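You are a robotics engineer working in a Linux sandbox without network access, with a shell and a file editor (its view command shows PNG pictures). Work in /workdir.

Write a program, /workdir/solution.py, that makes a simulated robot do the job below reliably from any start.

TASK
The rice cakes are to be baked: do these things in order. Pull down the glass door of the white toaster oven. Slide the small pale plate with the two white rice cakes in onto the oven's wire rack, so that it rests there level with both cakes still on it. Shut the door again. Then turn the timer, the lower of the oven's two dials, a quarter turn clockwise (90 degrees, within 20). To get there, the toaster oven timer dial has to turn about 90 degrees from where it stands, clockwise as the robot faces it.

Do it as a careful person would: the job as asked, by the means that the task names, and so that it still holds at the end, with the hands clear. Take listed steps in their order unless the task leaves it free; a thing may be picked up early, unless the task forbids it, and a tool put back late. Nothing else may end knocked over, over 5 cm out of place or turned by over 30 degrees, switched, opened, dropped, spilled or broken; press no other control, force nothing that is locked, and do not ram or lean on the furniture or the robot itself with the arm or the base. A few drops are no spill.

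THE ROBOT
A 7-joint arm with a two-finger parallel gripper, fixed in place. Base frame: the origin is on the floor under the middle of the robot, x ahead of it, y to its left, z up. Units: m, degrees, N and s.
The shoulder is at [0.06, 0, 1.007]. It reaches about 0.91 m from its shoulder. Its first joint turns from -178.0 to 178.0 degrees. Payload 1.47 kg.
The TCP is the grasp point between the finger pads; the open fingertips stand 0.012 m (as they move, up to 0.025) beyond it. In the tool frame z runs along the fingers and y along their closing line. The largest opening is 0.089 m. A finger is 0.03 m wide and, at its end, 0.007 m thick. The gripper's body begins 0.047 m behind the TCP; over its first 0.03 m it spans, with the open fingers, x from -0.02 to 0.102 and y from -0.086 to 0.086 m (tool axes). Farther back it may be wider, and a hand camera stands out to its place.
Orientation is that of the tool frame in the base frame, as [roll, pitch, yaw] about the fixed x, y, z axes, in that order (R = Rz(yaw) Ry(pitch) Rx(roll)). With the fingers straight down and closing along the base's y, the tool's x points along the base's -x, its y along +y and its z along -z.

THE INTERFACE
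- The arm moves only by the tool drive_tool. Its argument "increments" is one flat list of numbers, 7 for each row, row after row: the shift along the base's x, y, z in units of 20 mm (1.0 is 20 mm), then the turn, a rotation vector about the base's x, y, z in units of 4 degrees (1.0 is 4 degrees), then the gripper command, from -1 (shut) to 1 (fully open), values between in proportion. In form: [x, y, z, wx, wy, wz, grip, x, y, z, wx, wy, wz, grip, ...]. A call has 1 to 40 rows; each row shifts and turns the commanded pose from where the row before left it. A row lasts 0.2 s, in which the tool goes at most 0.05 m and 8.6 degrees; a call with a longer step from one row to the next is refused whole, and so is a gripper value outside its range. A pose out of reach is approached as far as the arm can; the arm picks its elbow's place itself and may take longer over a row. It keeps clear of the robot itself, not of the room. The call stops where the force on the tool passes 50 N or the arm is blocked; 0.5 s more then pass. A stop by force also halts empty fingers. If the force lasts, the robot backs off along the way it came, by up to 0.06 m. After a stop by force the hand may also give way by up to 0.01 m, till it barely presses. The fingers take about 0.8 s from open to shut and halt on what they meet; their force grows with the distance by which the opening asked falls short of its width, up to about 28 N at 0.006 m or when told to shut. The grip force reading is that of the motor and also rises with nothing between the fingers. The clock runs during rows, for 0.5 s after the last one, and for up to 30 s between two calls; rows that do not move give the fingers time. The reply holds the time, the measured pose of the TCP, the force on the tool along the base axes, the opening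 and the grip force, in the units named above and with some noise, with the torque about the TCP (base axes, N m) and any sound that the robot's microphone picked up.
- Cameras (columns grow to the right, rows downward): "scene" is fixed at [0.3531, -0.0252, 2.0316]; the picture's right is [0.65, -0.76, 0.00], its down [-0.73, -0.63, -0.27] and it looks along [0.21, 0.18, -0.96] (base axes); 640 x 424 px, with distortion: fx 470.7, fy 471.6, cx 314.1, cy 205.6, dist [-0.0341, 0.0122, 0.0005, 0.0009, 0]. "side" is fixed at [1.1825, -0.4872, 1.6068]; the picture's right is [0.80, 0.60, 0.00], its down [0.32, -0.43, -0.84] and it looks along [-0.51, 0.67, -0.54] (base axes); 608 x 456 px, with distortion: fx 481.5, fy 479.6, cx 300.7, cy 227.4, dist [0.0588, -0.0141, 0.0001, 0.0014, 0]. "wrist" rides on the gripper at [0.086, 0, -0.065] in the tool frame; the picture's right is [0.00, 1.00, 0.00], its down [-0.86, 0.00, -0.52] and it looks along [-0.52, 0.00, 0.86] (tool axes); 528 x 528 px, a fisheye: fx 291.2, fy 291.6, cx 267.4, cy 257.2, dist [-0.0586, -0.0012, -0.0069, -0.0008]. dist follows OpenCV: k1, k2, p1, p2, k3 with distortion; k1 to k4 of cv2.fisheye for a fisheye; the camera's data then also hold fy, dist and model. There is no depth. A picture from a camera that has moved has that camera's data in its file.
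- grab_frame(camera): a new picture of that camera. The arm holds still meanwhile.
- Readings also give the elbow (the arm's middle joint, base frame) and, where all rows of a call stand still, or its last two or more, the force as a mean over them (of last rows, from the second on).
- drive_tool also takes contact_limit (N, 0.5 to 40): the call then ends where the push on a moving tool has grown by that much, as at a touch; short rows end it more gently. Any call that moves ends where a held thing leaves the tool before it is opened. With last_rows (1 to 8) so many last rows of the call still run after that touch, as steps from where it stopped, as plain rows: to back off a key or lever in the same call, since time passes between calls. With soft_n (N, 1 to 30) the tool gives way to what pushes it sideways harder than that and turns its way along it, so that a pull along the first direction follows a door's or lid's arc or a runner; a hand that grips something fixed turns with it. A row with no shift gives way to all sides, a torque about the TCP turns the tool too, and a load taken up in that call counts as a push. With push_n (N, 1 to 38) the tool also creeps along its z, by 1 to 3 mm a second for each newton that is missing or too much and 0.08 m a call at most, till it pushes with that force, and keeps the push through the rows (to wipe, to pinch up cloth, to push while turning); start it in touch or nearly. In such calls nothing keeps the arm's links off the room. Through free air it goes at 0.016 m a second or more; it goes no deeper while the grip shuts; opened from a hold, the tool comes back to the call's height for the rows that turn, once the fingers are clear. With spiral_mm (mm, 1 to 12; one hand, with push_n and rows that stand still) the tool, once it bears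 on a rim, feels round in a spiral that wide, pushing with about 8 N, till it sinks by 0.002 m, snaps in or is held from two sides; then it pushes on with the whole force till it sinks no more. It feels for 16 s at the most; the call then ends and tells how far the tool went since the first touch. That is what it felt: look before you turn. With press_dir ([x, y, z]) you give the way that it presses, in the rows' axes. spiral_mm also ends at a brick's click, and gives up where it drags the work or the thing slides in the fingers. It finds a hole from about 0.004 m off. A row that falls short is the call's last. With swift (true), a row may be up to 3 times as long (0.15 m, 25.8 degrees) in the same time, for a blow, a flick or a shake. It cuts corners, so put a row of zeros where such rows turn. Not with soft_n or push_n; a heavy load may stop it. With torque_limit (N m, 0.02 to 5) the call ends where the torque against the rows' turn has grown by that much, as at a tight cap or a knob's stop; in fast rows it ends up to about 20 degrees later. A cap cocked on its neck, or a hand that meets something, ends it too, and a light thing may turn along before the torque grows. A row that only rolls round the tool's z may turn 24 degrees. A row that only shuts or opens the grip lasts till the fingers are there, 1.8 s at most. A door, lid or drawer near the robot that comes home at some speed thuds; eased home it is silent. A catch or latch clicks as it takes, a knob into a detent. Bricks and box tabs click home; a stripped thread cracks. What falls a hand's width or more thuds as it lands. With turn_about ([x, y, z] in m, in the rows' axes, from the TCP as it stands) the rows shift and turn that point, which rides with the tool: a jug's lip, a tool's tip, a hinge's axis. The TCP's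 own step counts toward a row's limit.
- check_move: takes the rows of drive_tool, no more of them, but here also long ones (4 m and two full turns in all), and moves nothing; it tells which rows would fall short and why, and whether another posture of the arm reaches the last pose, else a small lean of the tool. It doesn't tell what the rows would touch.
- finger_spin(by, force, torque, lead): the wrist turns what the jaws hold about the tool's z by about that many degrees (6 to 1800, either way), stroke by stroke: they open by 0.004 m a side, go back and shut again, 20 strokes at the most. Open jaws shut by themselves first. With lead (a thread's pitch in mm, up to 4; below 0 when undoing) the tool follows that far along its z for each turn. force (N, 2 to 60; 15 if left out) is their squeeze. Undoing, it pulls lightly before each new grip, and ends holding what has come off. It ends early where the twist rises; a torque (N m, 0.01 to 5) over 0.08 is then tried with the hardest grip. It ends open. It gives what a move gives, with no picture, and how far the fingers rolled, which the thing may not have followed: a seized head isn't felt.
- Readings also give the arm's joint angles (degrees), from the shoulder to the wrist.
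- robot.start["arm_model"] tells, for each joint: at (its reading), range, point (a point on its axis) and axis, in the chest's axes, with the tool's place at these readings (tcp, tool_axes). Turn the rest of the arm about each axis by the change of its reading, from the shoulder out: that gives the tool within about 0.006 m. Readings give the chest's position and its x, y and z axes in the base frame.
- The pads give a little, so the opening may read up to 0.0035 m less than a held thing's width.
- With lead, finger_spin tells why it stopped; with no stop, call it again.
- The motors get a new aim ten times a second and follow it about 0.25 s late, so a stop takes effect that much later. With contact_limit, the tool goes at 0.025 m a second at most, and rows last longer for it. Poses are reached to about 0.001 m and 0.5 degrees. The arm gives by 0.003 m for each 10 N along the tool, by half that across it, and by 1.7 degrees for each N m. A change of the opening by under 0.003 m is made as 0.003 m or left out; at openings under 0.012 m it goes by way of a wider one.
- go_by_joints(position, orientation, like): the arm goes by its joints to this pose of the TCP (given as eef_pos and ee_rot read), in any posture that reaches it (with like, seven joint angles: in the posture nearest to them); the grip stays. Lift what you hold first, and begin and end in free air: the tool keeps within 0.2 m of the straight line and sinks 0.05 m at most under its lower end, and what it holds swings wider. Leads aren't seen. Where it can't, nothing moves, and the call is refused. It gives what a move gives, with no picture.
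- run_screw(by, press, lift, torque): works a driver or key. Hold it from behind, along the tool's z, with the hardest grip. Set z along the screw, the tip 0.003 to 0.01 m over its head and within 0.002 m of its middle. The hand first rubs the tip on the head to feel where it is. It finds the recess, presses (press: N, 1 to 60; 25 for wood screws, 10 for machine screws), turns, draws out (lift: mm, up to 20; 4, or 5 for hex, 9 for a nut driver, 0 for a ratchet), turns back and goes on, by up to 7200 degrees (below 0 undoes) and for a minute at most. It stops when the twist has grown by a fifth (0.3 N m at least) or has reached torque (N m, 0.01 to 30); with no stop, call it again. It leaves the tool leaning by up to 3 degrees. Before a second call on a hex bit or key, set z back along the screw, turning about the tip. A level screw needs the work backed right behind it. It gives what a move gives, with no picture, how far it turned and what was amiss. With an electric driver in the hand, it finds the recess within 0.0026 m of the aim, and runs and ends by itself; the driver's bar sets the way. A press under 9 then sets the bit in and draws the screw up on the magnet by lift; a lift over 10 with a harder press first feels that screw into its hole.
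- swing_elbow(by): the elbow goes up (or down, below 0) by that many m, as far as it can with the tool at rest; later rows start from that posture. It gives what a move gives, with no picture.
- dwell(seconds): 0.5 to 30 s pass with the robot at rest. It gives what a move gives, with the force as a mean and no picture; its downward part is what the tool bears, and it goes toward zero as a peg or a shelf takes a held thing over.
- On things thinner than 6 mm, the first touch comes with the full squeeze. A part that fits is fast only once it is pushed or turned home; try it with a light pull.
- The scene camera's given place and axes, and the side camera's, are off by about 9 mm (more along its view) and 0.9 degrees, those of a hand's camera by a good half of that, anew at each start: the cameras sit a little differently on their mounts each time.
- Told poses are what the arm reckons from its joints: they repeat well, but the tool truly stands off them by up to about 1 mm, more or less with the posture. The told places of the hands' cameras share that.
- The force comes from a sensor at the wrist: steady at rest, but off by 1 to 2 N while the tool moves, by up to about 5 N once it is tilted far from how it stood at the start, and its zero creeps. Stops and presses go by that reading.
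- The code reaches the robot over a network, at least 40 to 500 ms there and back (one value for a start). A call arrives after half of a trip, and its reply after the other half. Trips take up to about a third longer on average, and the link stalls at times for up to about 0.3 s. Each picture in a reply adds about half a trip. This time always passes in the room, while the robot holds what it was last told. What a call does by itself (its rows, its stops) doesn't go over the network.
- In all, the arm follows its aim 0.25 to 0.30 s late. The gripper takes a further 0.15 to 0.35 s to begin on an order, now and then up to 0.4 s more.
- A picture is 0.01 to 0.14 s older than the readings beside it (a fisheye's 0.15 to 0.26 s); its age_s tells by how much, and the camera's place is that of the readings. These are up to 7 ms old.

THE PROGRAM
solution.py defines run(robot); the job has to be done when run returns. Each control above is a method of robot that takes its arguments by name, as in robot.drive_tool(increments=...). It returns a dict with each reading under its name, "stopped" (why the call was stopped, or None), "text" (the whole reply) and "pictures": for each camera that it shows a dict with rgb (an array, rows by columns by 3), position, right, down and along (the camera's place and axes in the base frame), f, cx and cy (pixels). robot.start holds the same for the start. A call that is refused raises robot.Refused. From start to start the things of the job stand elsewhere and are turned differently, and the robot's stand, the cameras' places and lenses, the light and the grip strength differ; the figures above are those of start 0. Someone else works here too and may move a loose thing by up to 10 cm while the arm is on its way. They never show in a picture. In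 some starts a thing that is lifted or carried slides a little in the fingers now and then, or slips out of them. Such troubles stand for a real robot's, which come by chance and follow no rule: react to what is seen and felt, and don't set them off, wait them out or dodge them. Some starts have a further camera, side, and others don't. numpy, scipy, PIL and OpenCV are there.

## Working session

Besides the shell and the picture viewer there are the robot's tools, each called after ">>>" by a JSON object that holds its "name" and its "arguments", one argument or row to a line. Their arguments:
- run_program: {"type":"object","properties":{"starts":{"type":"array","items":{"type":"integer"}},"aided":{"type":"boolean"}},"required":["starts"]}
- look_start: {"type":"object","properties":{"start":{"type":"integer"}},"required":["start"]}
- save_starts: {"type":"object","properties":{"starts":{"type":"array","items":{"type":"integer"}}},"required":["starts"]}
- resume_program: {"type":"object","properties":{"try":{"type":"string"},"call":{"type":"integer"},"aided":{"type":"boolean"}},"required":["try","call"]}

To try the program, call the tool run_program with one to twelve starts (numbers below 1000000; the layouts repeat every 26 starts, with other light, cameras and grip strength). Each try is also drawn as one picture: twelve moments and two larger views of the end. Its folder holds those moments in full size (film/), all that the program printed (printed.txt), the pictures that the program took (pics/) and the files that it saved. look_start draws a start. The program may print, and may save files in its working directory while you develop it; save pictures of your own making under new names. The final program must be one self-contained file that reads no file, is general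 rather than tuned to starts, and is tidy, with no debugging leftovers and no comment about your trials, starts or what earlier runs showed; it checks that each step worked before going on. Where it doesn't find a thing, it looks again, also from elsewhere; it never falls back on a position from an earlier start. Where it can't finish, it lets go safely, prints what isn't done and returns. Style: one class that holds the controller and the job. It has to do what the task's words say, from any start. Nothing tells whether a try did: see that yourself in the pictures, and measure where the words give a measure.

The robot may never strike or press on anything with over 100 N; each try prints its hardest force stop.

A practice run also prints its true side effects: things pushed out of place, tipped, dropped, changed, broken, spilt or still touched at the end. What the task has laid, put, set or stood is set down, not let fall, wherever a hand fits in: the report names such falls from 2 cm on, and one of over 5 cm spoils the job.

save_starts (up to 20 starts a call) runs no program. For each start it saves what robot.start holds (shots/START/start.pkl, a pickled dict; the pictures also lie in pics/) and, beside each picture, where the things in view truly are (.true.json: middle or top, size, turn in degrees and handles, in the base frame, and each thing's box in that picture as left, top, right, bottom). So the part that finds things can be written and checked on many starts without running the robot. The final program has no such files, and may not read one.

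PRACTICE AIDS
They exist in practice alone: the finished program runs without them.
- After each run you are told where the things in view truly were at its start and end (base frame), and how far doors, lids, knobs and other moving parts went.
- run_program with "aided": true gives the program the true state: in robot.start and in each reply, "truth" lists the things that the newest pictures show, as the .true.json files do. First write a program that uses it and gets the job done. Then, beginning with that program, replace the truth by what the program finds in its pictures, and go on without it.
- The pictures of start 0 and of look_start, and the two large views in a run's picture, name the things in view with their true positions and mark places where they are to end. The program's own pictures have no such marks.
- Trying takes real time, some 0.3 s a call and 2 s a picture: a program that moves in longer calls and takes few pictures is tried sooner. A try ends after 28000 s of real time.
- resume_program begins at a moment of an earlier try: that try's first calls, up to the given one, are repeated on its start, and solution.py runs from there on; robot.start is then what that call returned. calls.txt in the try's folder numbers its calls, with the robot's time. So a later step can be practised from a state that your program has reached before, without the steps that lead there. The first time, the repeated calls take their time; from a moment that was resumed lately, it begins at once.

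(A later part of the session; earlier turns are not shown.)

```bash
cd /workdir; ls; cat core.py; cat devmix.py; cat body.py
```

```text
body.py
cams.py
core.py
devlib.py
devmix.py
geo.py
kin.py
mont.py
pics
runs
shots
solution.py
start0
summ.py
t1.py
t2.py
t3.py
"""Bakes the rice cakes: opens the toaster oven, puts the plate in, shuts it and sets the timer.

The job is worked out in the oven's frame: its origin lies on the counter under the door's hinge,
x runs along the hinge to the right, y into the oven and z up. Units are m, degrees and N.
"""
import cv2
import numpy as np
from scipy import ndimage
from scipy.optimize import least_squares
from scipy.spatial.transform import Rotation

# The oven.
HINGE_Z = 0.022
DOOR_OPEN = 88.0
BAR = np.array([-0.042, -0.044, 0.228])
TIMER = np.array([0.171, 0.0, 0.090])
OPEN_DOOR_BOX = ((-0.215, -0.235, -0.02), (0.13, 0.0, 0.04))
ROOM_BOXES = [((-0.215, -0.05, 0.0), (0.21, 0.32, 0.26)),  # the oven
              ((-3.0, -0.055, -1.0), (3.0, 1.0, 0.0)),  # the counter
              ((-3.0, -0.02, 0.0), (-0.215, 1.0, 0.35)),  # what stands on it, left and right
              ((0.62, -0.02, 0.0), (3.0, 1.0, 0.3)),
              ((-3.0, 0.1, 0.55), (3.0, 1.0, 2.0))]  # the wall's shelves

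# The robot, in its base frame.
FULL_OPENING = 0.089
HAND_BALLS = np.array([[0, 0, -0.25, 0.05], [0, 0, -0.19, 0.045], [0, 0, -0.12, 0.045], [0.09, 0, -0.08, 0.025],
                       [0, 0.045, -0.03, 0.05], [0, -0.045, -0.03, 0.05]])
STAND_BOX = ((-0.14, -0.13, 0.0), (0.165, 0.22, 0.74))
MAST_BOX = ((-0.12, 0.15, 0.0), (-0.07, 0.2, 2.0))


def turn(axis, degrees):
    return Rotation.from_euler(axis, degrees, degrees=True).as_matrix()


def pose(position, rotation=np.eye(3)):
    matrix = np.eye(4)
    matrix[:3, :3], matrix[:3, 3] = rotation, position
    return matrix


def apply(matrix, points):
    return np.asarray(points, float) @ matrix[:3, :3].T + matrix[:3, 3]


def shifted(matrix, by):
    return pose(matrix[:3, 3] + by, matrix[:3, :3])


def backed(matrix, distance):
    return shifted(matrix, -distance * matrix[:3, 2])


def facing(pitch, yaw=0.0, roll=0.0):
    """Tool axes that point at the oven, pitched down and yawed left; at roll 90 the camera is on the right."""
    level = np.array([[0.0, 1.0, 0.0], [0.0, 0.0, 1.0], [1.0, 0.0, 0.0]])
    return turn("z", yaw) @ turn("x", -pitch) @ level @ turn("z", roll)


def between(start, end):
    """The shift and the rotation vector (degrees) that lead from one pose to another."""
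    rotation = Rotation.from_matrix(end[:3, :3] @ start[:3, :3].T)
    return end[:3, 3] - start[:3, 3], rotation.as_rotvec(degrees=True)


def divided(start, path, step, angle):
    """The path in even steps that are no longer than step and angle."""
    poses = []
    for end in path:
        shift, rotation = between(start, end)
        count = int(max(1, np.ceil(max(np.linalg.norm(shift) / step, np.linalg.norm(rotation) / angle) - 1e-6)))
        for part in np.arange(1, count + 1) / count:
            turned = Rotation.from_rotvec(part * rotation, degrees=True).as_matrix()
            poses.append(pose(start[:3, 3] + part * shift, turned @ start[:3, :3]))
        start = end
    return poses


def box_distance(points, box):
    beyond = np.maximum(np.array(box[0]) - points, points - np.array(box[1]))
    return np.linalg.norm(np.maximum(beyond, 0), axis=-1) + np.minimum(beyond.max(axis=-1), 0)


def segment_distance(points, start, end):
    line = end - start
    part = np.clip(((points - start) * line).sum(-1) / (line * line).sum(-1), 0, 1)
    return np.linalg.norm(points - start - part[..., None] * line, axis=-1)


def camera_pose(picture):
    axes = np.column_stack([picture[axis] for axis in ("right", "down", "along")])
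    return pose(picture["position"], Rotation.from_matrix(axes).as_matrix())


class Baker:
    def __init__(self, robot):
        self.robot = robot
        self.random = np.random.default_rng(0)
        self.grip = 1.0
        self.oven = np.eye(4)
        self.door_is_down = False
        self.read(robot.start)
        self.aim = self.tool
        model = robot.start["arm_model"]
        chest = pose(robot.start["chest position"], np.array(robot.start["chest axes"]).T)
        self.rest_joints = np.array(model["at"])
        self.joint_range = np.array(model["range"]).T
        self.joint_points = apply(chest, model["point"])
        axes = np.array(model["axis"]) @ chest[:3, :3].T
        self.joint_axes = axes / np.linalg.norm(axes, axis=1, keepdims=True)
        self.rest_tool = chest @ pose(model["tcp"], np.array(model["tool_axes"]).T)
        self.mount = np.linalg.inv(self.tool) @ camera_pose(robot.start["pictures"]["wrist"])

    # ---- Moving ----

    def read(self, reply):
        self.reply = reply
        self.tool = pose(reply["eef_pos"], turn("xyz", reply["ee_rot"]))
        self.joints = np.array(reply["joint angles"], float)

    @property
    def here(self):
        return np.linalg.inv(self.oven) @ self.tool

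    @property
    def shoulder(self):
        return apply(np.linalg.inv(self.oven), self.joint_points[0])

    @property
    def force(self):
        return self.oven[:3, :3].T @ self.reply["wrist_force"]

    def rows(self, poses):
        """The increments that lead from the commanded pose through poses of the base frame."""
        increments = []
        for start, end in zip([self.aim] + poses, poses):
            shift, rotation = between(start, end)
            increments += [*(shift / 0.02), *(rotation / 4), self.grip]
        return [float(number) for number in increments]

    def move(self, *path, step=0.035, angle=7.0, settle=0, **options):
        """Drives through the poses. Tells whether it got through without being stopped."""
        poses = divided(self.aim, [self.oven @ goal for goal in path], step, angle)
        poses += poses[-1:] * settle
        for first in range(0, len(poses), 40):
            part = poses[first:first + 40]
            self.read(self.robot.drive_tool(increments=self.rows(part), **options))
            fell_short = np.linalg.norm(between(self.tool, part[-1])[0]) > 0.015
            if self.reply["stopped"] or fell_short:
                self.aim = self.tool
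                return False
            self.aim = part[-1]
        return True

    def travel(self, *path, **options):
        if not self.move(*path, **options):
            raise RuntimeError("the arm did not get through: %s" % (self.reply["stopped"] or "out of reach"))

    def jaws(self, opening):
        self.grip = float(np.clip(2 * opening / FULL_OPENING - 1, -1, 1))
        self.read(self.robot.drive_tool(increments=[0.0] * 6 + [self.grip]))
        return self.reply["opening"]

    # ---- Choosing the arm's posture ----

    def kinematics(self, joints):
        """For each row of joint angles: the tool's pose, and a point on each joint's axis and that axis."""
        count = len(joints)
        rotation, shift = np.tile(np.eye(3), (count, 1, 1)), np.zeros((count, 3))
        points, axes = [], []
        for point, axis, angles in zip(self.joint_points, self.joint_axes, np.radians(joints - self.rest_joints).T):
            points.append(rotation @ point + shift)
            axes.append(rotation @ axis)
            cross = np.cross(np.eye(3), axis)
            sine, cosine = np.sin(angles)[:, None, None], np.cos(angles)[:, None, None]
            rotation = rotation @ (np.eye(3) + sine * cross + (1 - cosine) * (cross @ cross))
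            shift = points[-1] - rotation @ point
        tool = np.tile(np.eye(4), (count, 1, 1))
        tool[:, :3, :3] = rotation @ self.rest_tool[:3, :3]
        tool[:, :3, 3] = rotation @ self.rest_tool[:3, 3] + shift
        return tool, np.stack(points, 1), np.stack(axes, 1)

    def follow(self, joints, goal, rounds):
        """Leads postures to a pose by the least joint motion, as the arm does. Also gives how far they miss it."""
        for _ in range(rounds):
            tool, points, axes = self.kinematics(joints)
            twist = Rotation.from_matrix(goal[:3, :3] @ tool[:, :3, :3].transpose(0, 2, 1)).as_rotvec()
            error = np.hstack([goal[:3, 3] - tool[:, :3, 3], 0.2 * twist])
            columns = np.concatenate([np.cross(axes, tool[:, None, :3, 3] - points), 0.2 * axes], axis=2)
            normal = columns.transpose(0, 2, 1) @ columns + 3e-5 * np.eye(6)
            change = (columns @ np.linalg.solve(normal, error[..., None]))[..., 0]
            change /= np.maximum(1, np.abs(change).max(axis=1, keepdims=True) / 0.4)
            joints = np.clip(joints + np.degrees(change), *self.joint_range)
        return joints, np.linalg.norm(error, axis=1)

    def leeway(self, joints, with_hand=False):
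        """How far postures keep from the room, the robot itself and the joints' limits: 1 is ample, 0 is none."""
        tool, points, axes = self.kinematics(joints)
        shoulder, elbow, wrist = points[:, 0], points[:, 3], points[:, 4]
        forearm = wrist - 0.34 * axes[:, 4]
        hand = [tool[:, :3, 3] + tool[:, :3, :3] @ offset for offset in HAND_BALLS[:, :3]]
        balls = np.stack([elbow, forearm, (forearm + wrist) / 2, wrist, *hand], 1)
        radii = np.r_[0.09, 0.06, 0.07, 0.07, HAND_BALLS[:, 3]]
        count = len(radii) if with_hand else 5
        by_oven = apply(np.linalg.inv(self.oven), balls[:, :count])
        gaps = [box_distance(by_oven, box) - radii[:count] for box in ROOM_BOXES + [OPEN_DOOR_BOX] * self.door_is_down]
        gaps += [box_distance(balls, box) - radii for box in (STAND_BOX, MAST_BOX)]
        gaps.append(box_distance((shoulder + 2 * elbow)[:, None] / 3, MAST_BOX) - 0.07)
        for end in (shoulder - [0, 0, 0.27], points[:, 2]):
            gaps.append(segment_distance(balls[:, 3:], shoulder[:, None], end[:, None]) - 0.06 - radii[3:])
        limits = np.minimum(joints - self.joint_range[0], self.joint_range[1] - joints) / [20, 20, 20, 12, 20, 20, 20]
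        return np.minimum(np.hstack(gaps).min(axis=1) / 0.05, limits.min(axis=1))

    def rate(self, joints, path):
        """The least leeway that each posture meets while the tool follows the path from its first pose on."""
        joints, worst = joints.copy(), np.minimum(1, self.leeway(joints))
        for goal in divided(path[0], path[1:], 0.025, 8):
            alive = worst > 0
            if not alive.any():
                break
            moved, miss = self.follow(joints[alive], self.oven @ goal, 3)
            calm = 2 - np.abs(moved - joints[alive]).max(axis=1) / 20
            worst[alive] = np.minimum.reduce([worst[alive], self.leeway(moved), calm, 1.5 - miss / 0.001])
            joints[alive] = moved
        return worst

    def rate_change(self, joints):
        """The leeway on the even way by the joints from the present posture to each of these."""
        ends = self.kinematics(joints)[0][:, :3, 3]
        present = min(1, self.leeway(self.joints[None], True)[0])
        worst = np.ones(len(joints))
        for part in np.linspace(0.04, 0.96, 24):
            passing = self.joints + part * (joints - self.joints)
            stray = segment_distance(self.kinematics(passing)[0][:, :3, 3], self.tool[:3, 3], ends + 1e-6)
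            allowed = 0.3 + (1 - present) * (1 - part) ** 4
            worst = np.minimum.reduce([worst, self.leeway(passing, True) + allowed, (0.45 - stray) / 0.1])
        return worst

    def best_posture(self, path):
        """The posture at the path's first pose that suits the whole path best, and its leeway."""
        seeds = np.vstack([self.joints, self.random.uniform(*self.joint_range, (400, 7))])
        joints, miss = self.follow(seeds, self.oven @ path[0], 40)
        joints = joints[miss < 3e-4]
        if not len(joints):
            return None, -np.inf
        leeway = np.minimum(self.rate(joints, path), self.rate_change(joints))
        best = np.argmax(leeway - np.abs(joints - self.joints).sum(axis=1) / 3000)
        return joints[best], leeway[best]

    def change_posture(self, joints):
        """Goes by the joints, in legs that are short enough to keep to the way that was rated."""
        start = self.joints
        legs = int(np.ceil(np.abs(joints - start).max() / 45))
        for leg in range(1, legs + 1):
            like = start + (joints - start) * leg / legs
            goal = self.kinematics(like[None])[0][0]
            orientation = Rotation.from_matrix(goal[:3, :3]).as_euler("xyz", degrees=True)
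            try:
                self.read(self.robot.go_by_joints(position=goal[:3, 3].tolist(), orientation=orientation.tolist(),
                                                  like=like.tolist()))
            except self.robot.Refused:
                return False
            self.aim = self.tool if self.reply["stopped"] else goal
            if self.reply["stopped"]:
                return False
        return True

    def in_reach(self, path):
        reply = self.robot.check_move(increments=self.rows([self.oven @ goal for goal in path]))
        return reply["text"].startswith("every row is in reach")

    def prepare(self, ways, path_of):
        """Picks the first of the ways that the arm can follow with ease, else the best, and goes to its first pose."""
        ways = list(ways)
        for _ in range(4):
            rated = []
            for way in ways:
                joints, leeway = self.best_posture(path_of(way))
                rated.append((leeway, joints, way))
                if leeway > 0.6:
                    break
            leeway, joints, way = max(rated, key=lambda entry: entry[0])
            print('   PLAN', way, round(leeway, 2), len(rated), joints)
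            if leeway <= 0:
                continue
            if self.change_posture(joints) and self.in_reach(path_of(way)):
                return way
        return None

    # ---- Looking ----

    def view_pose(self, eye, target, roll):
        """The tool pose that puts the hand camera at eye, with the target in the picture above the fingers."""
        line = np.subtract(target, eye)
        pitch, yaw = np.degrees([np.arctan2(-line[2], np.hypot(*line[:2])), np.arctan2(-line[0], line[1])])
        camera = pose(eye, facing(pitch, yaw, roll) @ turn("z", 90) @ turn("x", -12))
        return camera @ np.linalg.inv(self.mount)

    def look(self, eye, target, rolls=(0, 45, -45, 90, -90)):
        """A picture of the hand camera from eye, rolled in the first of these ways that the arm can do."""
        roll = self.prepare(rolls, lambda roll: [self.view_pose(eye, target, roll)])
        if roll is None:
            return None
        self.robot.dwell(seconds=0.5)
        return self.robot.grab_frame(camera="wrist")["pictures"]["wrist"]

    # ---- The door ----

    @staticmethod
    def bar_pose(way, angle):
        """The tool on the door's bar. The bar turns between the pads, and a yawed hand keeps the wrist off the base."""
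        side, yaw, roll = way
        hinge = np.array([0, 0, HINGE_Z])
        place = hinge + turn("x", angle) @ (BAR + [0.06 * side, 0, 0] - hinge)
        pitch = np.interp(angle, [35, DOOR_OPEN], [30, np.interp(yaw, [16, 38], [5, -5])])
        yaw = np.interp(angle, [25, 55], [min(yaw, 20), yaw])
        return backed(pose(place, turn("x", -pitch) @ facing(0, side * yaw, roll)), 0.008)

    def arc(self, way, start, end):
        return [self.bar_pose(way, angle) for angle in np.linspace(start, end, 2 + int(abs(end - start) / 4))]

    def off_open_door(self, way):
        """From the open door's bar back, up and in over the door."""
        clear = shifted(backed(self.bar_pose(way, DOOR_OPEN), 0.03), [0, -0.028, 0])
        return [backed(self.bar_pose(way, DOOR_OPEN), 0.03), clear, shifted(clear, [0, 0, 0.13]),
                pose([clear[0, 3], -0.17, 0.27], turn("x", -25) @ clear[:3, :3])]

    def door_path(self, way):
        before = backed(self.bar_pose(way, 0), 0.06)
        return [shifted(before, [0, -0.05, 0.08]), before, *self.arc(way, 0, DOOR_OPEN), *self.off_open_door(way)]

    def door_ways(self):
        near = 1 if self.shoulder[0] < BAR[0] else -1
        return [(side, yaw, roll) for yaw in (0, 12, 24, 38, 48) for side in (near, -near) for roll in (-90, 90)]

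    def open_door(self):
        self.door_is_down = True
        way = self.prepare(self.door_ways(), self.door_path)
        self.jaws(0.034)
        self.travel(backed(self.bar_pose(way, 0), 0.06), backed(self.bar_pose(way, 0), 0.03))
        self.travel(self.bar_pose(way, 0), step=0.01)
        self.jaws(0)
        self.travel(*self.arc(way, 0, 26), step=0.008)
        self.jaws(0.02)
        for a,c in ((26,45),(45,60),(60,75),(75,84),(84,88.5)):
            self.travel(*self.arc(way, a, c), step=0.008, settle=2)
        self.jaws(0.028)
        self.robot.grab_frame(camera='wrist')
        self.travel(*self.off_open_door(way)[:2], step=0.015)
        self.travel(*self.off_open_door(way)[2:])


import sys
np.set_printoptions(precision=1, suppress=True, linewidth=200)
class Spy:
    def __init__(s, robot):
        s.r = robot; s.start = robot.start; s.Refused = robot.Refused; s.T = {}; s.b = None; s.n = 0; s.note(robot.start)
    def note(s, rep):
        tr = rep.get('truth') or []
        s.cakes = [t for t in tr if t['name'] == 'hard rice cake'] or getattr(s, 'cakes', [])
        for t in tr: s.T[t['name']] = t
    def __getattr__(s, name):
        def call(**kw):
            try:
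                rep = getattr(s.r, name)(**kw)
            except s.Refused as e:
                print('  REFUSED', name, e); raise
            s.n += 1; s.note(rep)
            who = sys._getframe(1)
            while who.f_code.co_name in ('move', 'travel', 'jaws', 'change_posture', 'prepare', 'in_reach', 'look', 'picture') and who.f_back: who = who.f_back
            tag = f'{s.n} {who.f_code.co_name}:{name[:5]}'
            if 'eef_pos' in rep and s.b is not None:
                O = s.b.oven; L = apply(np.linalg.inv(O), rep['eef_pos']) * 1000
                extra = [l for l in rep['text'].split('\n') if not l.startswith(('time', 'eef', 'ee_', 'wrist_f', 'ft_', 'opening', 'gripper', 'joint', 'elbow', 'chest'))]
                print(f"{tag} t={rep['time']} L={L} F={O[:3,:3].T@rep['wrist_force']} T={O[:3,:3].T@rep['ft_torque']*100} o={rep['opening']*1000:.1f} q={np.round(rep['joint angles']).astype(int).tolist()} {' '.join(extra)}")
            elif name == 'check_move' and not rep['text'].startswith('every'): print(tag, rep['text'])
            return rep
        return call
    def true_oven(s):
        d = s.T['toaster oven door']; a = np.array(d['axis']); a /= np.linalg.norm(a)
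        return pose([d['pivot'][0], d['pivot'][1], 0.85], np.array([a, [-a[1], a[0], 0], [0, 0, 1]]).T)
    def tell(s, what=''):
        s.note(s.r.grab_frame(camera='scene')); I = np.linalg.inv(s.true_oven()); p = s.T['small plate']
        print('  TRUTH', what, 'door', s.T['toaster oven door']['now'], 'plate', apply(I, p['centre']) * 1000, 'tilt', p['tilt'], 'dial', s.T.get('toaster oven timer dial', {}).get('now'))
def setup(robot):
    spy = Spy(robot); b = Baker(spy); spy.b = b; b.oven = spy.true_oven(); return spy, b
def run(robot):
    spy,b=setup(robot)
    T=(0,0,0.14)
    b.look((-0.2,-0.26,0.3),T,(-90,90,-45,45,0)); b.look((0.0,-0.26,0.33),T); b.look((0.2,-0.26,0.26),T,(90,-90,45,-45,0))
    b.look((0.17,-0.16,0.15),TIMER)
    b.open_door(); spy.tell()
    b.jaws(0.089)
    T=(-0.04,0.05,0.14)
    b.look((-0.04,-0.2,0.24),T); b.look((0.1,-0.2,0.2),T); b.look((-0.16,-0.2,0.2),T);b.look((-0.04,-0.13,0.15),(-0.04,0.1,0.15),(90,-90,45,-45,0))
    b.jaws(0)
    def probe(way):
        R=facing(38,way[0],way[1]); return [pose([-0.04,-0.12,0.2],R),pose([-0.04,0.015,0.16],R),pose([-0.04,0.015,0.125],R)]
    way=b.prepare([(0,90),(0,-90),(20,-90),(-20,90),(-20,-90),(20,90)],probe); P=probe(way)
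    b.move(P[1],contact_limit=5); spy.grab_frame(camera='wrist'); b.move(P[2],step=0.002,contact_limit=3); spy.grab_frame(camera='wrist'); spy.grab_frame(camera='side')
    b.move(P[1]); b.move(shifted(P[1],[0,0,0.06]),step=0.002,contact_limit=3);spy.grab_frame(camera='side')
    b.move(P[1],P[0])
```

```bash
cd /workdir; cat geo.py; cat t2.py; ls runs; ls runs/007_start0 runs/007_start0/pics runs/007_start6/pics; cat runs/007_start0/printed.txt | cut -c1-260
```

```text
import numpy as np, cv2, pickle
from scipy.spatial.transform import Rotation as Ro
def project(cam,P):
    P=np.atleast_2d(np.asarray(P,float))-np.array(cam['position'])
    x=P@np.array(cam['right']);y=P@np.array(cam['down']);z=P@np.array(cam['along'])
    d=np.array(cam.get('dist',[0]*5),float)
    if cam.get('model')=='fisheye':
        r=np.hypot(x,y)+1e-12;t=np.arctan2(r,z);t2=t*t
        s=t*(1+t2*(d[0]+t2*(d[1]+t2*(d[2]+t2*d[3]))))/r
        u,v=x*s,y*s
    else:
        x=x/z;y=y/z;r2=x*x+y*y;k=1+r2*(d[0]+r2*(d[1]+r2*d[4]))
        u=x*k+2*d[2]*x*y+d[3]*(r2+2*x*x);v=y*k+d[2]*(r2+2*y*y)+2*d[3]*x*y
    return np.stack([cam['f']*u+cam['cx'],cam.get('fy',cam['f'])*v+cam['cy']],-1)
def rays(cam,uv):
    uv=np.atleast_2d(np.asarray(uv,float))
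    u=(uv[:,0]-cam['cx'])/cam['f'];v=(uv[:,1]-cam['cy'])/cam.get('fy',cam['f'])
    d=np.array(cam.get('dist',[0]*5),float)
    if cam.get('model')=='fisheye':
        td=np.hypot(u,v)+1e-12;t=td.copy()
        for _ in range(20):
            t2=t*t;t=td/(1+t2*(d[0]+t2*(d[1]+t2*(d[2]+t2*d[3]))))
        x,y,z=u/td*np.sin(t),v/td*np.sin(t),np.cos(t)
    else:
        x,y=u.copy(),v.copy()
        for _ in range(20):
            r2=x*x+y*y;k=1+r2*(d[0]+r2*(d[1]+r2*d[4]))
            x,y=(u-2*d[2]*x*y-d[3]*(r2+2*x*x))/k,(v-d[2]*(r2+2*y*y)-2*d[3]*x*y)/k
        z=np.ones_like(x)
    D=x[:,None]*np.array(cam['right'])+y[:,None]*np.array(cam['down'])+z[:,None]*np.array(cam['along'])
    return D/np.linalg.norm(D,axis=1,keepdims=True)
def tri(cams,uvs):
    A=np.zeros((3,3));b=np.zeros(3)
    for c,uv in zip(cams,uvs):
        d=rays(c,uv)[0];M=np.eye(3)-np.outer(d,d);A+=M;b+=M@np.array(c['position'])
    return np.linalg.solve(A,b)
def load(i): return pickle.load(open(f'/workdir/shots/{i}/start.pkl','rb'))
import json
from PIL import Image, ImageDraw
def loadpic(path):
    c=json.load(open(path.replace('.png','.json'))); c['rgb']=np.array(Image.open(path).convert('RGB')); return c
STANDS={'A':([0.592,0.309],45),'B':([0.35,-0.687],-90),'C':([0.38,0.4505],45),'D':([0.521,-0.521],-45)}
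def frame(k):
    o,y=STANDS[k]; y=np.radians(y); n=np.array([np.cos(y),np.sin(y),0]); a=np.array([n[1],-n[0],0])
    return np.array([o[0],o[1],0.85]),np.array([a,n,[0,0,1]]).T
def tolocal(c,k):
    O,F=frame(k); c=dict(c); c['position']=F.T@(np.array(c['position'])-O)
    for a in('right','down','along'): c[a]=F.T@np.array(c[a])
    return c
def ortho(c,axis,val,r1,r2,res=0.0005,grid=0.02,gain=1.0):
    a=np.arange(r1[0],r1[1],res); b=np.arange(r2[1],r2[0],-res); A,B=np.meshgrid(a,b)
    V=np.full(A.shape,val)
    P={1:np.stack([A,V,B],-1),2:np.stack([A,B,V],-1),0:np.stack([V,A,B],-1)}[axis]
    uv=project(c,P.reshape(-1,3)).reshape(A.shape+(2,)).astype(np.float32)
    im=cv2.remap(c['rgb'],uv[...,0],uv[...,1],cv2.INTER_CUBIC)
    im=(255*(im/255.)**(1/gain)).astype(np.uint8)
    I=Image.fromarray(im); D=ImageDraw.Draw(I)
    if grid:
      for x in np.arange(np.ceil(r1[0]/grid),r1[1]/grid)*grid:
        D.text(((x-r1[0])/res+2,2),f'{x*1000:.0f}',fill=(255,255,0))
        for y in np.arange(np.ceil(r2[0]/grid),r2[1]/grid)*grid:
            X,Y=(x-r1[0])/res,(r2[1]-y)/res; D.line([X-2,Y,X+2,Y],fill=(255,0,0)); D.line([X,Y-2,X,Y+2],fill=(255,0,0))
      for y in np.arange(np.ceil(r2[0]/grid),r2[1]/grid)*grid: D.text((2,(r2[1]-y)/res-5),f'{y*1000:.0f}',fill=(255,255,0))
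    return I
from core import *
import pickle,time,geo,sys
np.set_printoptions(precision=1,suppress=True,linewidth=200)
class R: pass
def mk(i,k):
    r=R(); r.start=pickle.load(open(f'shots/{i}/start.pkl','rb')); b=Baker(r); O,F=geo.frame(k); b.oven=pose(O,F); return b
if __name__=='__main__':
  for i,k in [(0,'A'),(5,'A'),(4,'B'),(6,'C'),(14,'C'),(8,'D'),(18,'D')]:
    b=mk(i,k); t=time.time(); path=b.door_path(); J,L=b.postures(path); print(i,k,b.joints,len(J),(L[:60:6]*100),time.time()-t)
    q=J[:1]; print('   ',q[0])
    for n,(g0,g1) in enumerate(zip(path,path[1:])):
        for g in divided(g0,[g1],0.02,6): q,m=b.follow(q,b.oven@g,3)
        if n in(1,7,13,15): print('   ',q[0],b.leeway(q)*100)
def diag(b,path,every=1):
    seeds=b.random.uniform(*b.joint_range,(800,7)); J,m=b.follow(seeds,b.oven@path[0],45); J=J[m<3e-4]
    if not len(J): print('  no start'); return
    L=b.rate(J,path); C=b.rate_change(J); j=np.argmax(L); print('  rate',L[j].round(2),'change',C[j].round(2),'both',np.minimum(L,C).max().round(2))
    q=J[j:j+1]; out=[f'{b.leeway(q)[0]:.1f}']
    for g0,g1 in zip(path,path[1:]):
        w=9;c=0
        for g in divided(g0,[g1],0.025,8):
            q2,m=b.follow(q,b.oven@g,3); w=min(w,b.leeway(q2)[0]); c=max(c,np.abs(q2-q).max()); q=q2
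        out.append(f'{w:.1f}'+(f'(c{c:.0f})' if c>20 else '')+(str(np.round(q[0]).astype(int)) if w<0.7 else ''))
    print('  ',np.round(J[j]),' '.join(out))
002_start0
003_start0
004_start10
005_start8
006_start8
007_start0
007_start6
runs/007_start0:
calls.txt
film
film.png
pics
printed.txt
solution.py

runs/007_start0/pics:
000_scene.json
000_scene.png
000_side.json
000_side.png
000_wrist.json
000_wrist.png
007_wrist.json
007_wrist.png
012_wrist.json
012_wrist.png
018_wrist.json
018_wrist.png
024_wrist.json
024_wrist.png
049_wrist.json
049_wrist.png
052_scene.json
052_scene.png
060_wrist.json
060_wrist.png
066_wrist.json
066_wrist.png
077_wrist.json
077_wrist.png
091_wrist.json
091_wrist.png
093_wrist.json
093_wrist.png
094_side.json
094_side.png
098_side.json
098_side.png

runs/007_start6/pics:
000_scene.json
000_scene.png
000_side.json
000_side.png
000_wrist.json
000_wrist.png
005_wrist.json
005_wrist.png
015_wrist.json
015_wrist.png
022_wrist.json
022_wrist.png
029_wrist.json
029_wrist.png
055_wrist.json
055_wrist.png
059_scene.json
059_scene.png
067_wrist.json
067_wrist.png
079_wrist.json
079_wrist.png
089_wrist.json
089_wrist.png
098_wrist.json
098_wrist.png
100_wrist.json
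100_wrist.png
101_side.json
101_side.png
105_side.json
105_side.png
   PLAN -90 1.0 1 [ 39.6 -63.   -8.4 168.8 -51.5  12.2 -33.9]
1 run:go_by t=1.6 L=[ -60.  -220.3  361.1] F=[-0.1  0.1 -0.2] T=[-0.7 -0.7  0. ] o=88.9 q=[43, -31, -3, 113, -17, 77, -101] 
2 run:go_by t=3.1 L=[ -29.  -217.2  327.8] F=[ 0.1 -0.1  0. ] T=[0.7 3.5 3. ] o=88.9 q=[41, -47, -5, 141, -34, 44, -68] 
3 run:go_by t=4.6 L=[-102.9 -233.6  261.3] F=[-0.3  0.4  0.4] T=[-7.1  1.4 -4. ] o=88.9 q=[39, -63, -8, 169, -51, 12, -34] 
5 run:dwell t=5.7 L=[-102.8 -233.6  261.2] F=[-0.2  0.2  0. ] T=[-1.4 -0.  -3. ] o=88.9 q=[39, -63, -8, 169, -51, 12, -35] mean force: [-0.08, 0.21, 0.24]
   PLAN 0 1.0 1 [ 57.5 -57.  -59.4 168.1 -47.3  -9.6  -6. ]
7 run:go_by t=7.3 L=[ -62.2 -225.3  262.2] F=[-0.6  0.4  0.2] T=[-4.9 -2.1 -5. ] o=88.9 q=[48, -60, -34, 168, -49, 1, -20] 
8 run:go_by t=8.7 L=[   1.  -224.2  228.2] F=[-0.6 -0.   0. ] T=[ -0.   -1.4 -10. ] o=88.9 q=[57, -58, -57, 169, -37, -9, -14] 
10 run:dwell t=9.8 L=[   0.4 -224.2  228.5] F=[-0.4  0.2  0. ] T=[-0.  -1.4 -6. ] o=88.9 q=[57, -58, -57, 169, -37, -9, -14] mean force: [-0.22, 0.31, 0.29]
   PLAN 90 1.0 1 [ 65.2 -60.1 -65.2 145.7  18.7  28.2   3.2]
12 run:go_by t=11.5 L=[  81.7 -228.   207.7] F=[-0.1 -0.1 -0.1] T=[ 2.8  0.  -3. ] o=88.9 q=[61, -59, -61, 158, -8, 9, -6] 
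13 run:go_by t=12.9 L=[ 100.8 -230.9  229.1] F=[0.  0.3 0. ] T=[0.7 0.7 0. ] o=88.9 q=[65, -59, -65, 146, 20, 29, 2] 
15 run:dwell t=14.1 L=[ 100.8 -230.9  229.1] F=[-0.2  0.1 -0.1] T=[ 0.7 -0.7 -2. ] o=88.9 q=[65, -59, -65, 146, 20, 28, 2] mean force: [-0.14, 0.25, -0.09]
   PLAN 0 0.97 1 [ 108.2  -93.7 -110.6  129.3  -53.2  -19.5  -51.1]
17 run:go_by t=15.9 L=[ 211.7 -181.9  180.4] F=[-0.8 -0.1  0.3] T=[ -2.8  -2.8 -11. ] o=88.9 q=[87, -76, -88, 138, -16, 5, -25] 
18 run:go_by t=18.2 L=[171.4 -98.   61.6] F=[-0.5  0.1 -0.1] T=[ 2.1  2.1 -8. ] o=88.9 q=[108, -94, -111, 129, -54, -20, -50] 
20 run:dwell t=19.4 L=[171.3 -97.9  61.6] F=[-0.5 -0.1  0.1] T=[-0.7  0.7 -6. ] o=88.9 q=[108, -94, -111, 129, -54, -20, -50] mean force: [-0.32, 0.26, 0.03]
   PLAN (1, 0, 90) 0.89 2 [ 92.9 -34.5 -52.2 104.3 156.9 -37.7 -94.3]
22 open_door:go_by t=22.5 L=[ 327.5 -144.2  118.6] F=[-0.4  0.1  0. ] T=[ 0.7  0.7 -5. ] o=88.9 q=[105, -82, -99, 124, -13, -23, -58] 
23 open_door:go_by t=24.1 L=[ 390.  -197.8  180.7] F=[-0.  -0.1  0. ] T=[0.7 0.7 1. ] o=88.9 q=[102, -69, -89, 120, 26, -26, -63] 
24 open_door:go_by t=26.6 L=[ 353.3 -216.3  237.2] F=[-0.4  0.   0.3] T=[-3.5  2.1 -4. ] o=88.9 q=[97, -54, -78, 115, 72, -26, -73] 
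25 open_door:go_by t=28.2 L=[ 221.8 -191.   289.8] F=[-0.1  0.1 -0.1] T=[ 2.1 -0.7 -2. ] o=88.9 q=[96, -47, -63, 110, 112, -35, -83] 
26 open_door:go_by t=29.8 L=[  18.1 -152.9  342. ] F=[-0.4 -0.2  0.2] T=[-0.  -1.4 -4. ] o=88.9 q=[95, -36, -52, 105, 152, -38, -90] 
28 open_door:drive t=31.3 L=[  18.4 -152.9  341.7] F=[ 0.1 -0.1  0.1] T=[1.4 0.  1. ] o=33.6 q=[95, -36, -52, 105, 152, -38, -90] mean force: [-0.1, 0.09, 0.04]
29 open_door:drive t=32.7 L=[ 18.4 -76.9 246.5] F=[-0.8  0.   0.3] T=[-1.4 -4.2 -9. ] o=33.6 q=[112, -30, -72, 110, 148, -22, -86] 
30 open_door:drive t=33.9 L=[ 18.  -50.9 232.1] F=[ 0.3 -0.3 -0.1] T=[2.8 2.8 4. ] o=33.6 q=[121, -29, -81, 107, 146, -19, -84] 
31 open_door:drive t=35.4 L=[ 17.9 -51.  232. ] F=[0.  0.1 0.3] T=[2.8 1.4 3. ] o=11.5 q=[121, -29, -81, 107, 146, -19, -84] mean force: [-0.12, 0.13, 0.15]
32 open_door:drive t=39.0 L=[  18.  -137.2  191.6] F=[-1.4  0.7  1. ] T=[21.2  1.4  4. ] o=11.2 q=[91, -34, -60, 128, 146, -13, -86] 
33 open_door:drive t=40.2 L=[  18.  -137.4  191.5] F=[-0.4  0.2  0.2] T=[-4.9 -2.1 -6. ] o=20.3 q=[91, -34, -60, 128, 146, -13, -86] mean force: [-0.23, 0.41, 0.36]
34 open_door:drive t=43.4 L=[  18.  -184.7  139.5] F=[-0.2 -0.4 -0.3] T=[-2.1 -2.1 -5. ] o=20.3 q=[79, -42, -60, 143, 148, -2, -97] mean force: [-0.18, -0.08, -0.28]
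35 open_door:drive t=46.2 L=[  17.7 -209.2   89. ] F=[ 0.1 -0.2 -0.4] T=[-2.1 -0.7 -4. ] o=20.3 q=[76, -47, -70, 154, 140, 12, -102] mean force: [-0.06, -0.02, -0.53]
36 open_door:drive t=49.9 L=[  18.1 -218.5   34.4] F=[-0.6 -1.1 -1.2] T=[-4.2  1.4 -7. ] o=20.3 q=[83, -49, -91, 159, 128, 29, -108] mean force: [-0.52, 0.19, -0.58]
37 open_door:drive t=52.3 L=[  18.4 -217.6    0.7] F=[-0.6  0.1 -0.9] T=[-4.9  2.1 -5. ] o=20.3 q=[91, -53, -107, 158, 121, 37, -112] mean force: [-0.44, 0.5, -0.73]
38 open_door:drive t=54.3 L=[  18.1 -215.1  -15.7] F=[-0.4  0.2  0. ] T=[ 1.4  0.  -4. ] o=20.3 q=[95, -56, -114, 156, 117, 40, -115] mean force: [-0.16, 0.3, 0.1]
39 open_door:drive t=55.5 L=[  18.  -215.2  -15.6] F=[-0.4 -0.1  0. ] T=[ 0.  0. -5.] o=28.3 q=[95, -56, -114, 156, 117, 40, -115] mean force: [-0.25, 0.19, 0.14]
41 open_door:drive t=57.2 L=[  17.9 -273.2  -11.4] F=[-0.3  0.4 -0.3] T=[ 4.2  0.  -4. ] o=28.3 q=[79, -52, -112, 164, 102, 39, -105] 
42 open_door:drive t=59.8 L=[  18.9 -170.5  270.4] F=[-0.2 -0.1  0.2] T=[-1.4 -1.4 -4. ] o=28.3 q=[99, -52, -48, 125, 120, -38, -62] 
  TRUTH  door 88.0 plate [362.  145.7  12. ] tilt 0 dial 0.0
43 run:drive t=61.6 L=[  18.2 -169.3  270.2] F=[-0.5  0.1  0. ] T=[-0.  -4.2 -6. ] o=88.6 q=[99, -52, -48, 125, 120, -38, -62] mean force: [-0.1, 0.29, 0.0]
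   PLAN 0 1.0 1 [119.2 -66.4 -96.6 165.4 -11.9 -60.2 -63.1]
44 run:go_by t=63.4 L=[ 115.3 -164.4  173.2] F=[-0.6  0.4  0.2] T=[-6.4 -3.5 -9. ] o=88.6 q=[105, -56, -64, 139, 76, -44, -62] 
45 run:go_by t=65.2 L=[  95.6 -137.   139.6] F=[-0.3 -0.   0. ] T=[ 0.7 -2.1 -3. ] o=88.6 q=[112, -58, -81, 152, 30, -51, -58] 
46 run:go_by t=66.8 L=[ -39.2 -139.6  151. ] F=[-0.1 -0.1  0.1] T=[ 0.  0. -3.] o=88.6 q=[119, -69, -95, 165, -10, -60, -66] 
48 run:dwell t=67.9 L=[ -39.  -139.7  150.7] F=[-0.1 -0.1  0. ] T=[ 1.4  0.  -2. ] o=88.6 q=[119, -69, -95, 165, -10, -60, -66] mean force: [-0.06, 0.12, 0.12]
   PLAN 0 0.66 1 [  95.3 -102.5  -96.8  138.1   -5.1   20.8  -96.1]
50 run:go_by t=70.5 L=[  12.3 -102.1  116. ] F=[-0.1  0.3  0.2] T=[-2.8 -0.  -1. ] o=88.6 q=[107, -85, -96, 152, -9, -20, -80] 
51 run:go_by t=72.7 L=[  63.5 -134.5  121.7] F=[-0.6  0.1 -0.4] T=[ 4.9  3.5 -5. ] o=88.6 q=[100, -70, -98, 134, 57, 36, -140] 
53 run:dwell t=73.8 L=[  63.3 -134.4  122. ] F=[-0.4  0.2 -0.1] T=[ 2.1  0.7 -3. ] o=88.6 q=[100, -70, -98, 134, 57, 36, -140] mean force: [-0.1, 0.48, -0.27]
   PLAN 0 0.61 1 [ 131.6  -91.4 -107.1  165.   156.4   98.2   92. ]
55 run:go_by t=75.7 L=[ -25.4 -128.2  164.7] F=[-0.6 -0.  -0.4] T=[ 6.4  6.4 -7. ] o=88.6 q=[105, -74, -99, 139, 73, 45, -101] 
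56 run:go_by t=77.2 L=[ -74.2 -131.1  208. ] F=[-0.6 -0.  -0.1] T=[ 4.2  7.1 -5. ] o=88.6 q=[111, -76, -101, 144, 90, 57, -62] 
57 run:go_by t=78.8 L=[ -92.8 -131.7  233.3] F=[-0.7  0.   0. ] T=[ 3.5  7.8 -7. ] o=88.6 q=[116, -80, -103, 150, 107, 67, -24] 
58 run:go_by t=80.4 L=[ -97.6 -127.   226.9] F=[-0.6  0.4  0.3] T=[ 2.8  5.7 -6. ] o=88.6 q=[121, -84, -104, 154, 123, 78, 15] 
59 run:go_by t=82.1 L=[-106.1 -123.5  186.9] F=[-0.2  0.4  0.1] T=[ 2.1  2.1 -4. ] o=88.6 q=[126, -89, -106, 160, 140, 87, 53] 
60 run:go_by t=83.6 L=[-127.8 -133.4  121.9] F=[-0.2  0.5  0. ] T=[ 2.1  0.7 -5. ] o=88.6 q=[131, -94, -108, 165, 155, 97, 90] 
62 run:dwell t=84.8 L=[-127.8 -133.4  121.8] F=[-0.5  0.4  0.1] T=[ 1.4  1.4 -8. ] o=88.6 q=[131, -94, -108, 165, 155, 97, 90] mean force: [-0.03, 0.45, 0.23]
   PLAN 0 -0.2 5 [  81.    40.7  -49.5  144.1 -175.   102.7 -149.1]
   PLAN 0 -0.2 5 [  81.    40.7  -49.5  144.1 -175.   102.7 -149.1]
   PLAN 0 -0.2 5 [  81.1   40.7  -49.5  144.1 -175.   102.7 -149. ]
   PLAN 0 -0.2 5 [  81.1   40.7  -49.5  144.1 -175.   102.7 -149.1]
64 run:drive t=89.9 L=[-127.8 -133.4  121.8] F=[-0.1  0.3  0.2] T=[ 0.   1.4 -3. ] o=0.0 q=[131, -94, -108, 165, 155, 97, 90] mean force: [-0.05, 0.46, 0.2]
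   PLAN (0, 90) 0.78 1 [111.  -83.6 -64.  142.5 -95.3  56.9 128.9]
65 run:go_by t=92.0 L=[-147.4 -204.4  318.1] F=[-0.6  0.4 -0.3] T=[ 9.2  6.4 -5. ] o=0.0 q=[128, -92, -100, 161, 113, 90, 96] 
66 run:go_by t=93.6 L=[-228.2 -339.8  370.2] F=[-0.4  0.4 -0.2] T=[7.1 7.1 3. ] o=0.0 q=[125, -88, -93, 158, 73, 86, 102] 
67 run:go_by t=95.2 L=[-301.4 -405.9  275. ] F=[-0.3  0.1 -0.1] T=[0.  4.2 4. ] o=0.0 q=[121, -84, -86, 153, 33, 79, 106] 
68 run:go_by t=96.8 L=[-289.8 -346.6  142.8] F=[-0.3 -0.4  0. ] T=[ 2.1 -2.1 -3. ] o=0.0 q=[117, -81, -78, 150, -7, 69, 111] 
69 run:go_by t=98.5 L=[-180.7 -216.9  101.9] F=[-0.3 -0.  -0.1] T=[-0.  -2.8 -1. ] o=0.0 q=[113, -81, -72, 147, -50, 60, 120] 
70 run:go_by t=100.1 L=[ -39.8 -119.7  200.7] F=[-0.3  0.1  0.4] T=[-2.8 -2.8 -3. ] o=0.0 q=[109, -79, -64, 142, -93, 53, 129] 
72 run:drive t=106.5 L=[-40.4  14.8 159.5] F=[0.  0.3 0.5] T=[-7.1 -0.   0. ] o=0.0 q=[134, -75, -80, 120, -105, 48, 134] 
74 run:drive t=110.6 L=[-40.1  15.2 132.9] F=[ 0.2 -0.1  0.9] T=[-4.2  1.4  1. ] o=0.0 q=[135, -77, -83, 121, -109, 46, 135] stopped in row 17: the force on the tool changed by as much as was asked; the commanded pose now lies on the row's line, as far along a
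77 run:drive t=111.7 L=[-40.2  14.6 159.4] F=[-0.3  0.3  0.1] T=[-2.1 -2.1 -4. ] o=0.0 q=[134, -75, -80, 120, -105, 48, 134] 
78 run:drive t=113.1 L=[-40.2  14.8 162.8] F=[-0.7  0.  -1.2] T=[-2.8 -4.2 -4. ] o=0.0 q=[134, -75, -80, 120, -105, 48, 133] stopped in row 4: the force on the tool changed by as much as was asked; the commanded pose now lies on the row's line, as far along as
80 run:drive t=115.2 L=[ -40.2 -120.6  200.2] F=[-0.4 -0.1  0.1] T=[ 0.7 -2.1 -4. ] o=0.0 q=[108, -78, -65, 142, -92, 51, 130] 
```

```bash
cd /workdir; cat mont.py; P=runs/007_start0/pics; python mont.py pics/m1.png 3 528 $P/007_wrist.png $P/012_wrist.png $P/018_wrist.png $P/024_wrist.png $P/060_wrist.png $P/066_wrist.png $P/077_wrist.png $P/091_wrist.png $P/093_wrist.png
```

```text
import sys
from PIL import Image
out=sys.argv[1];cols=int(sys.argv[2]);sz=int(sys.argv[3]);fs=sys.argv[4:]
ims=[Image.open(f).convert('RGB') for f in fs]
ims=[im.resize((sz,int(sz*im.size[1]/im.size[0])),Image.LANCZOS) for im in ims]
h=max(im.size[1] for im in ims)
W=Image.new('RGB',(sz*cols,h*((len(ims)+cols-1)//cols)))
for j,im in enumerate(ims): W.paste(im,((j%cols)*sz,(j//cols)*h))
W.save(out)
```

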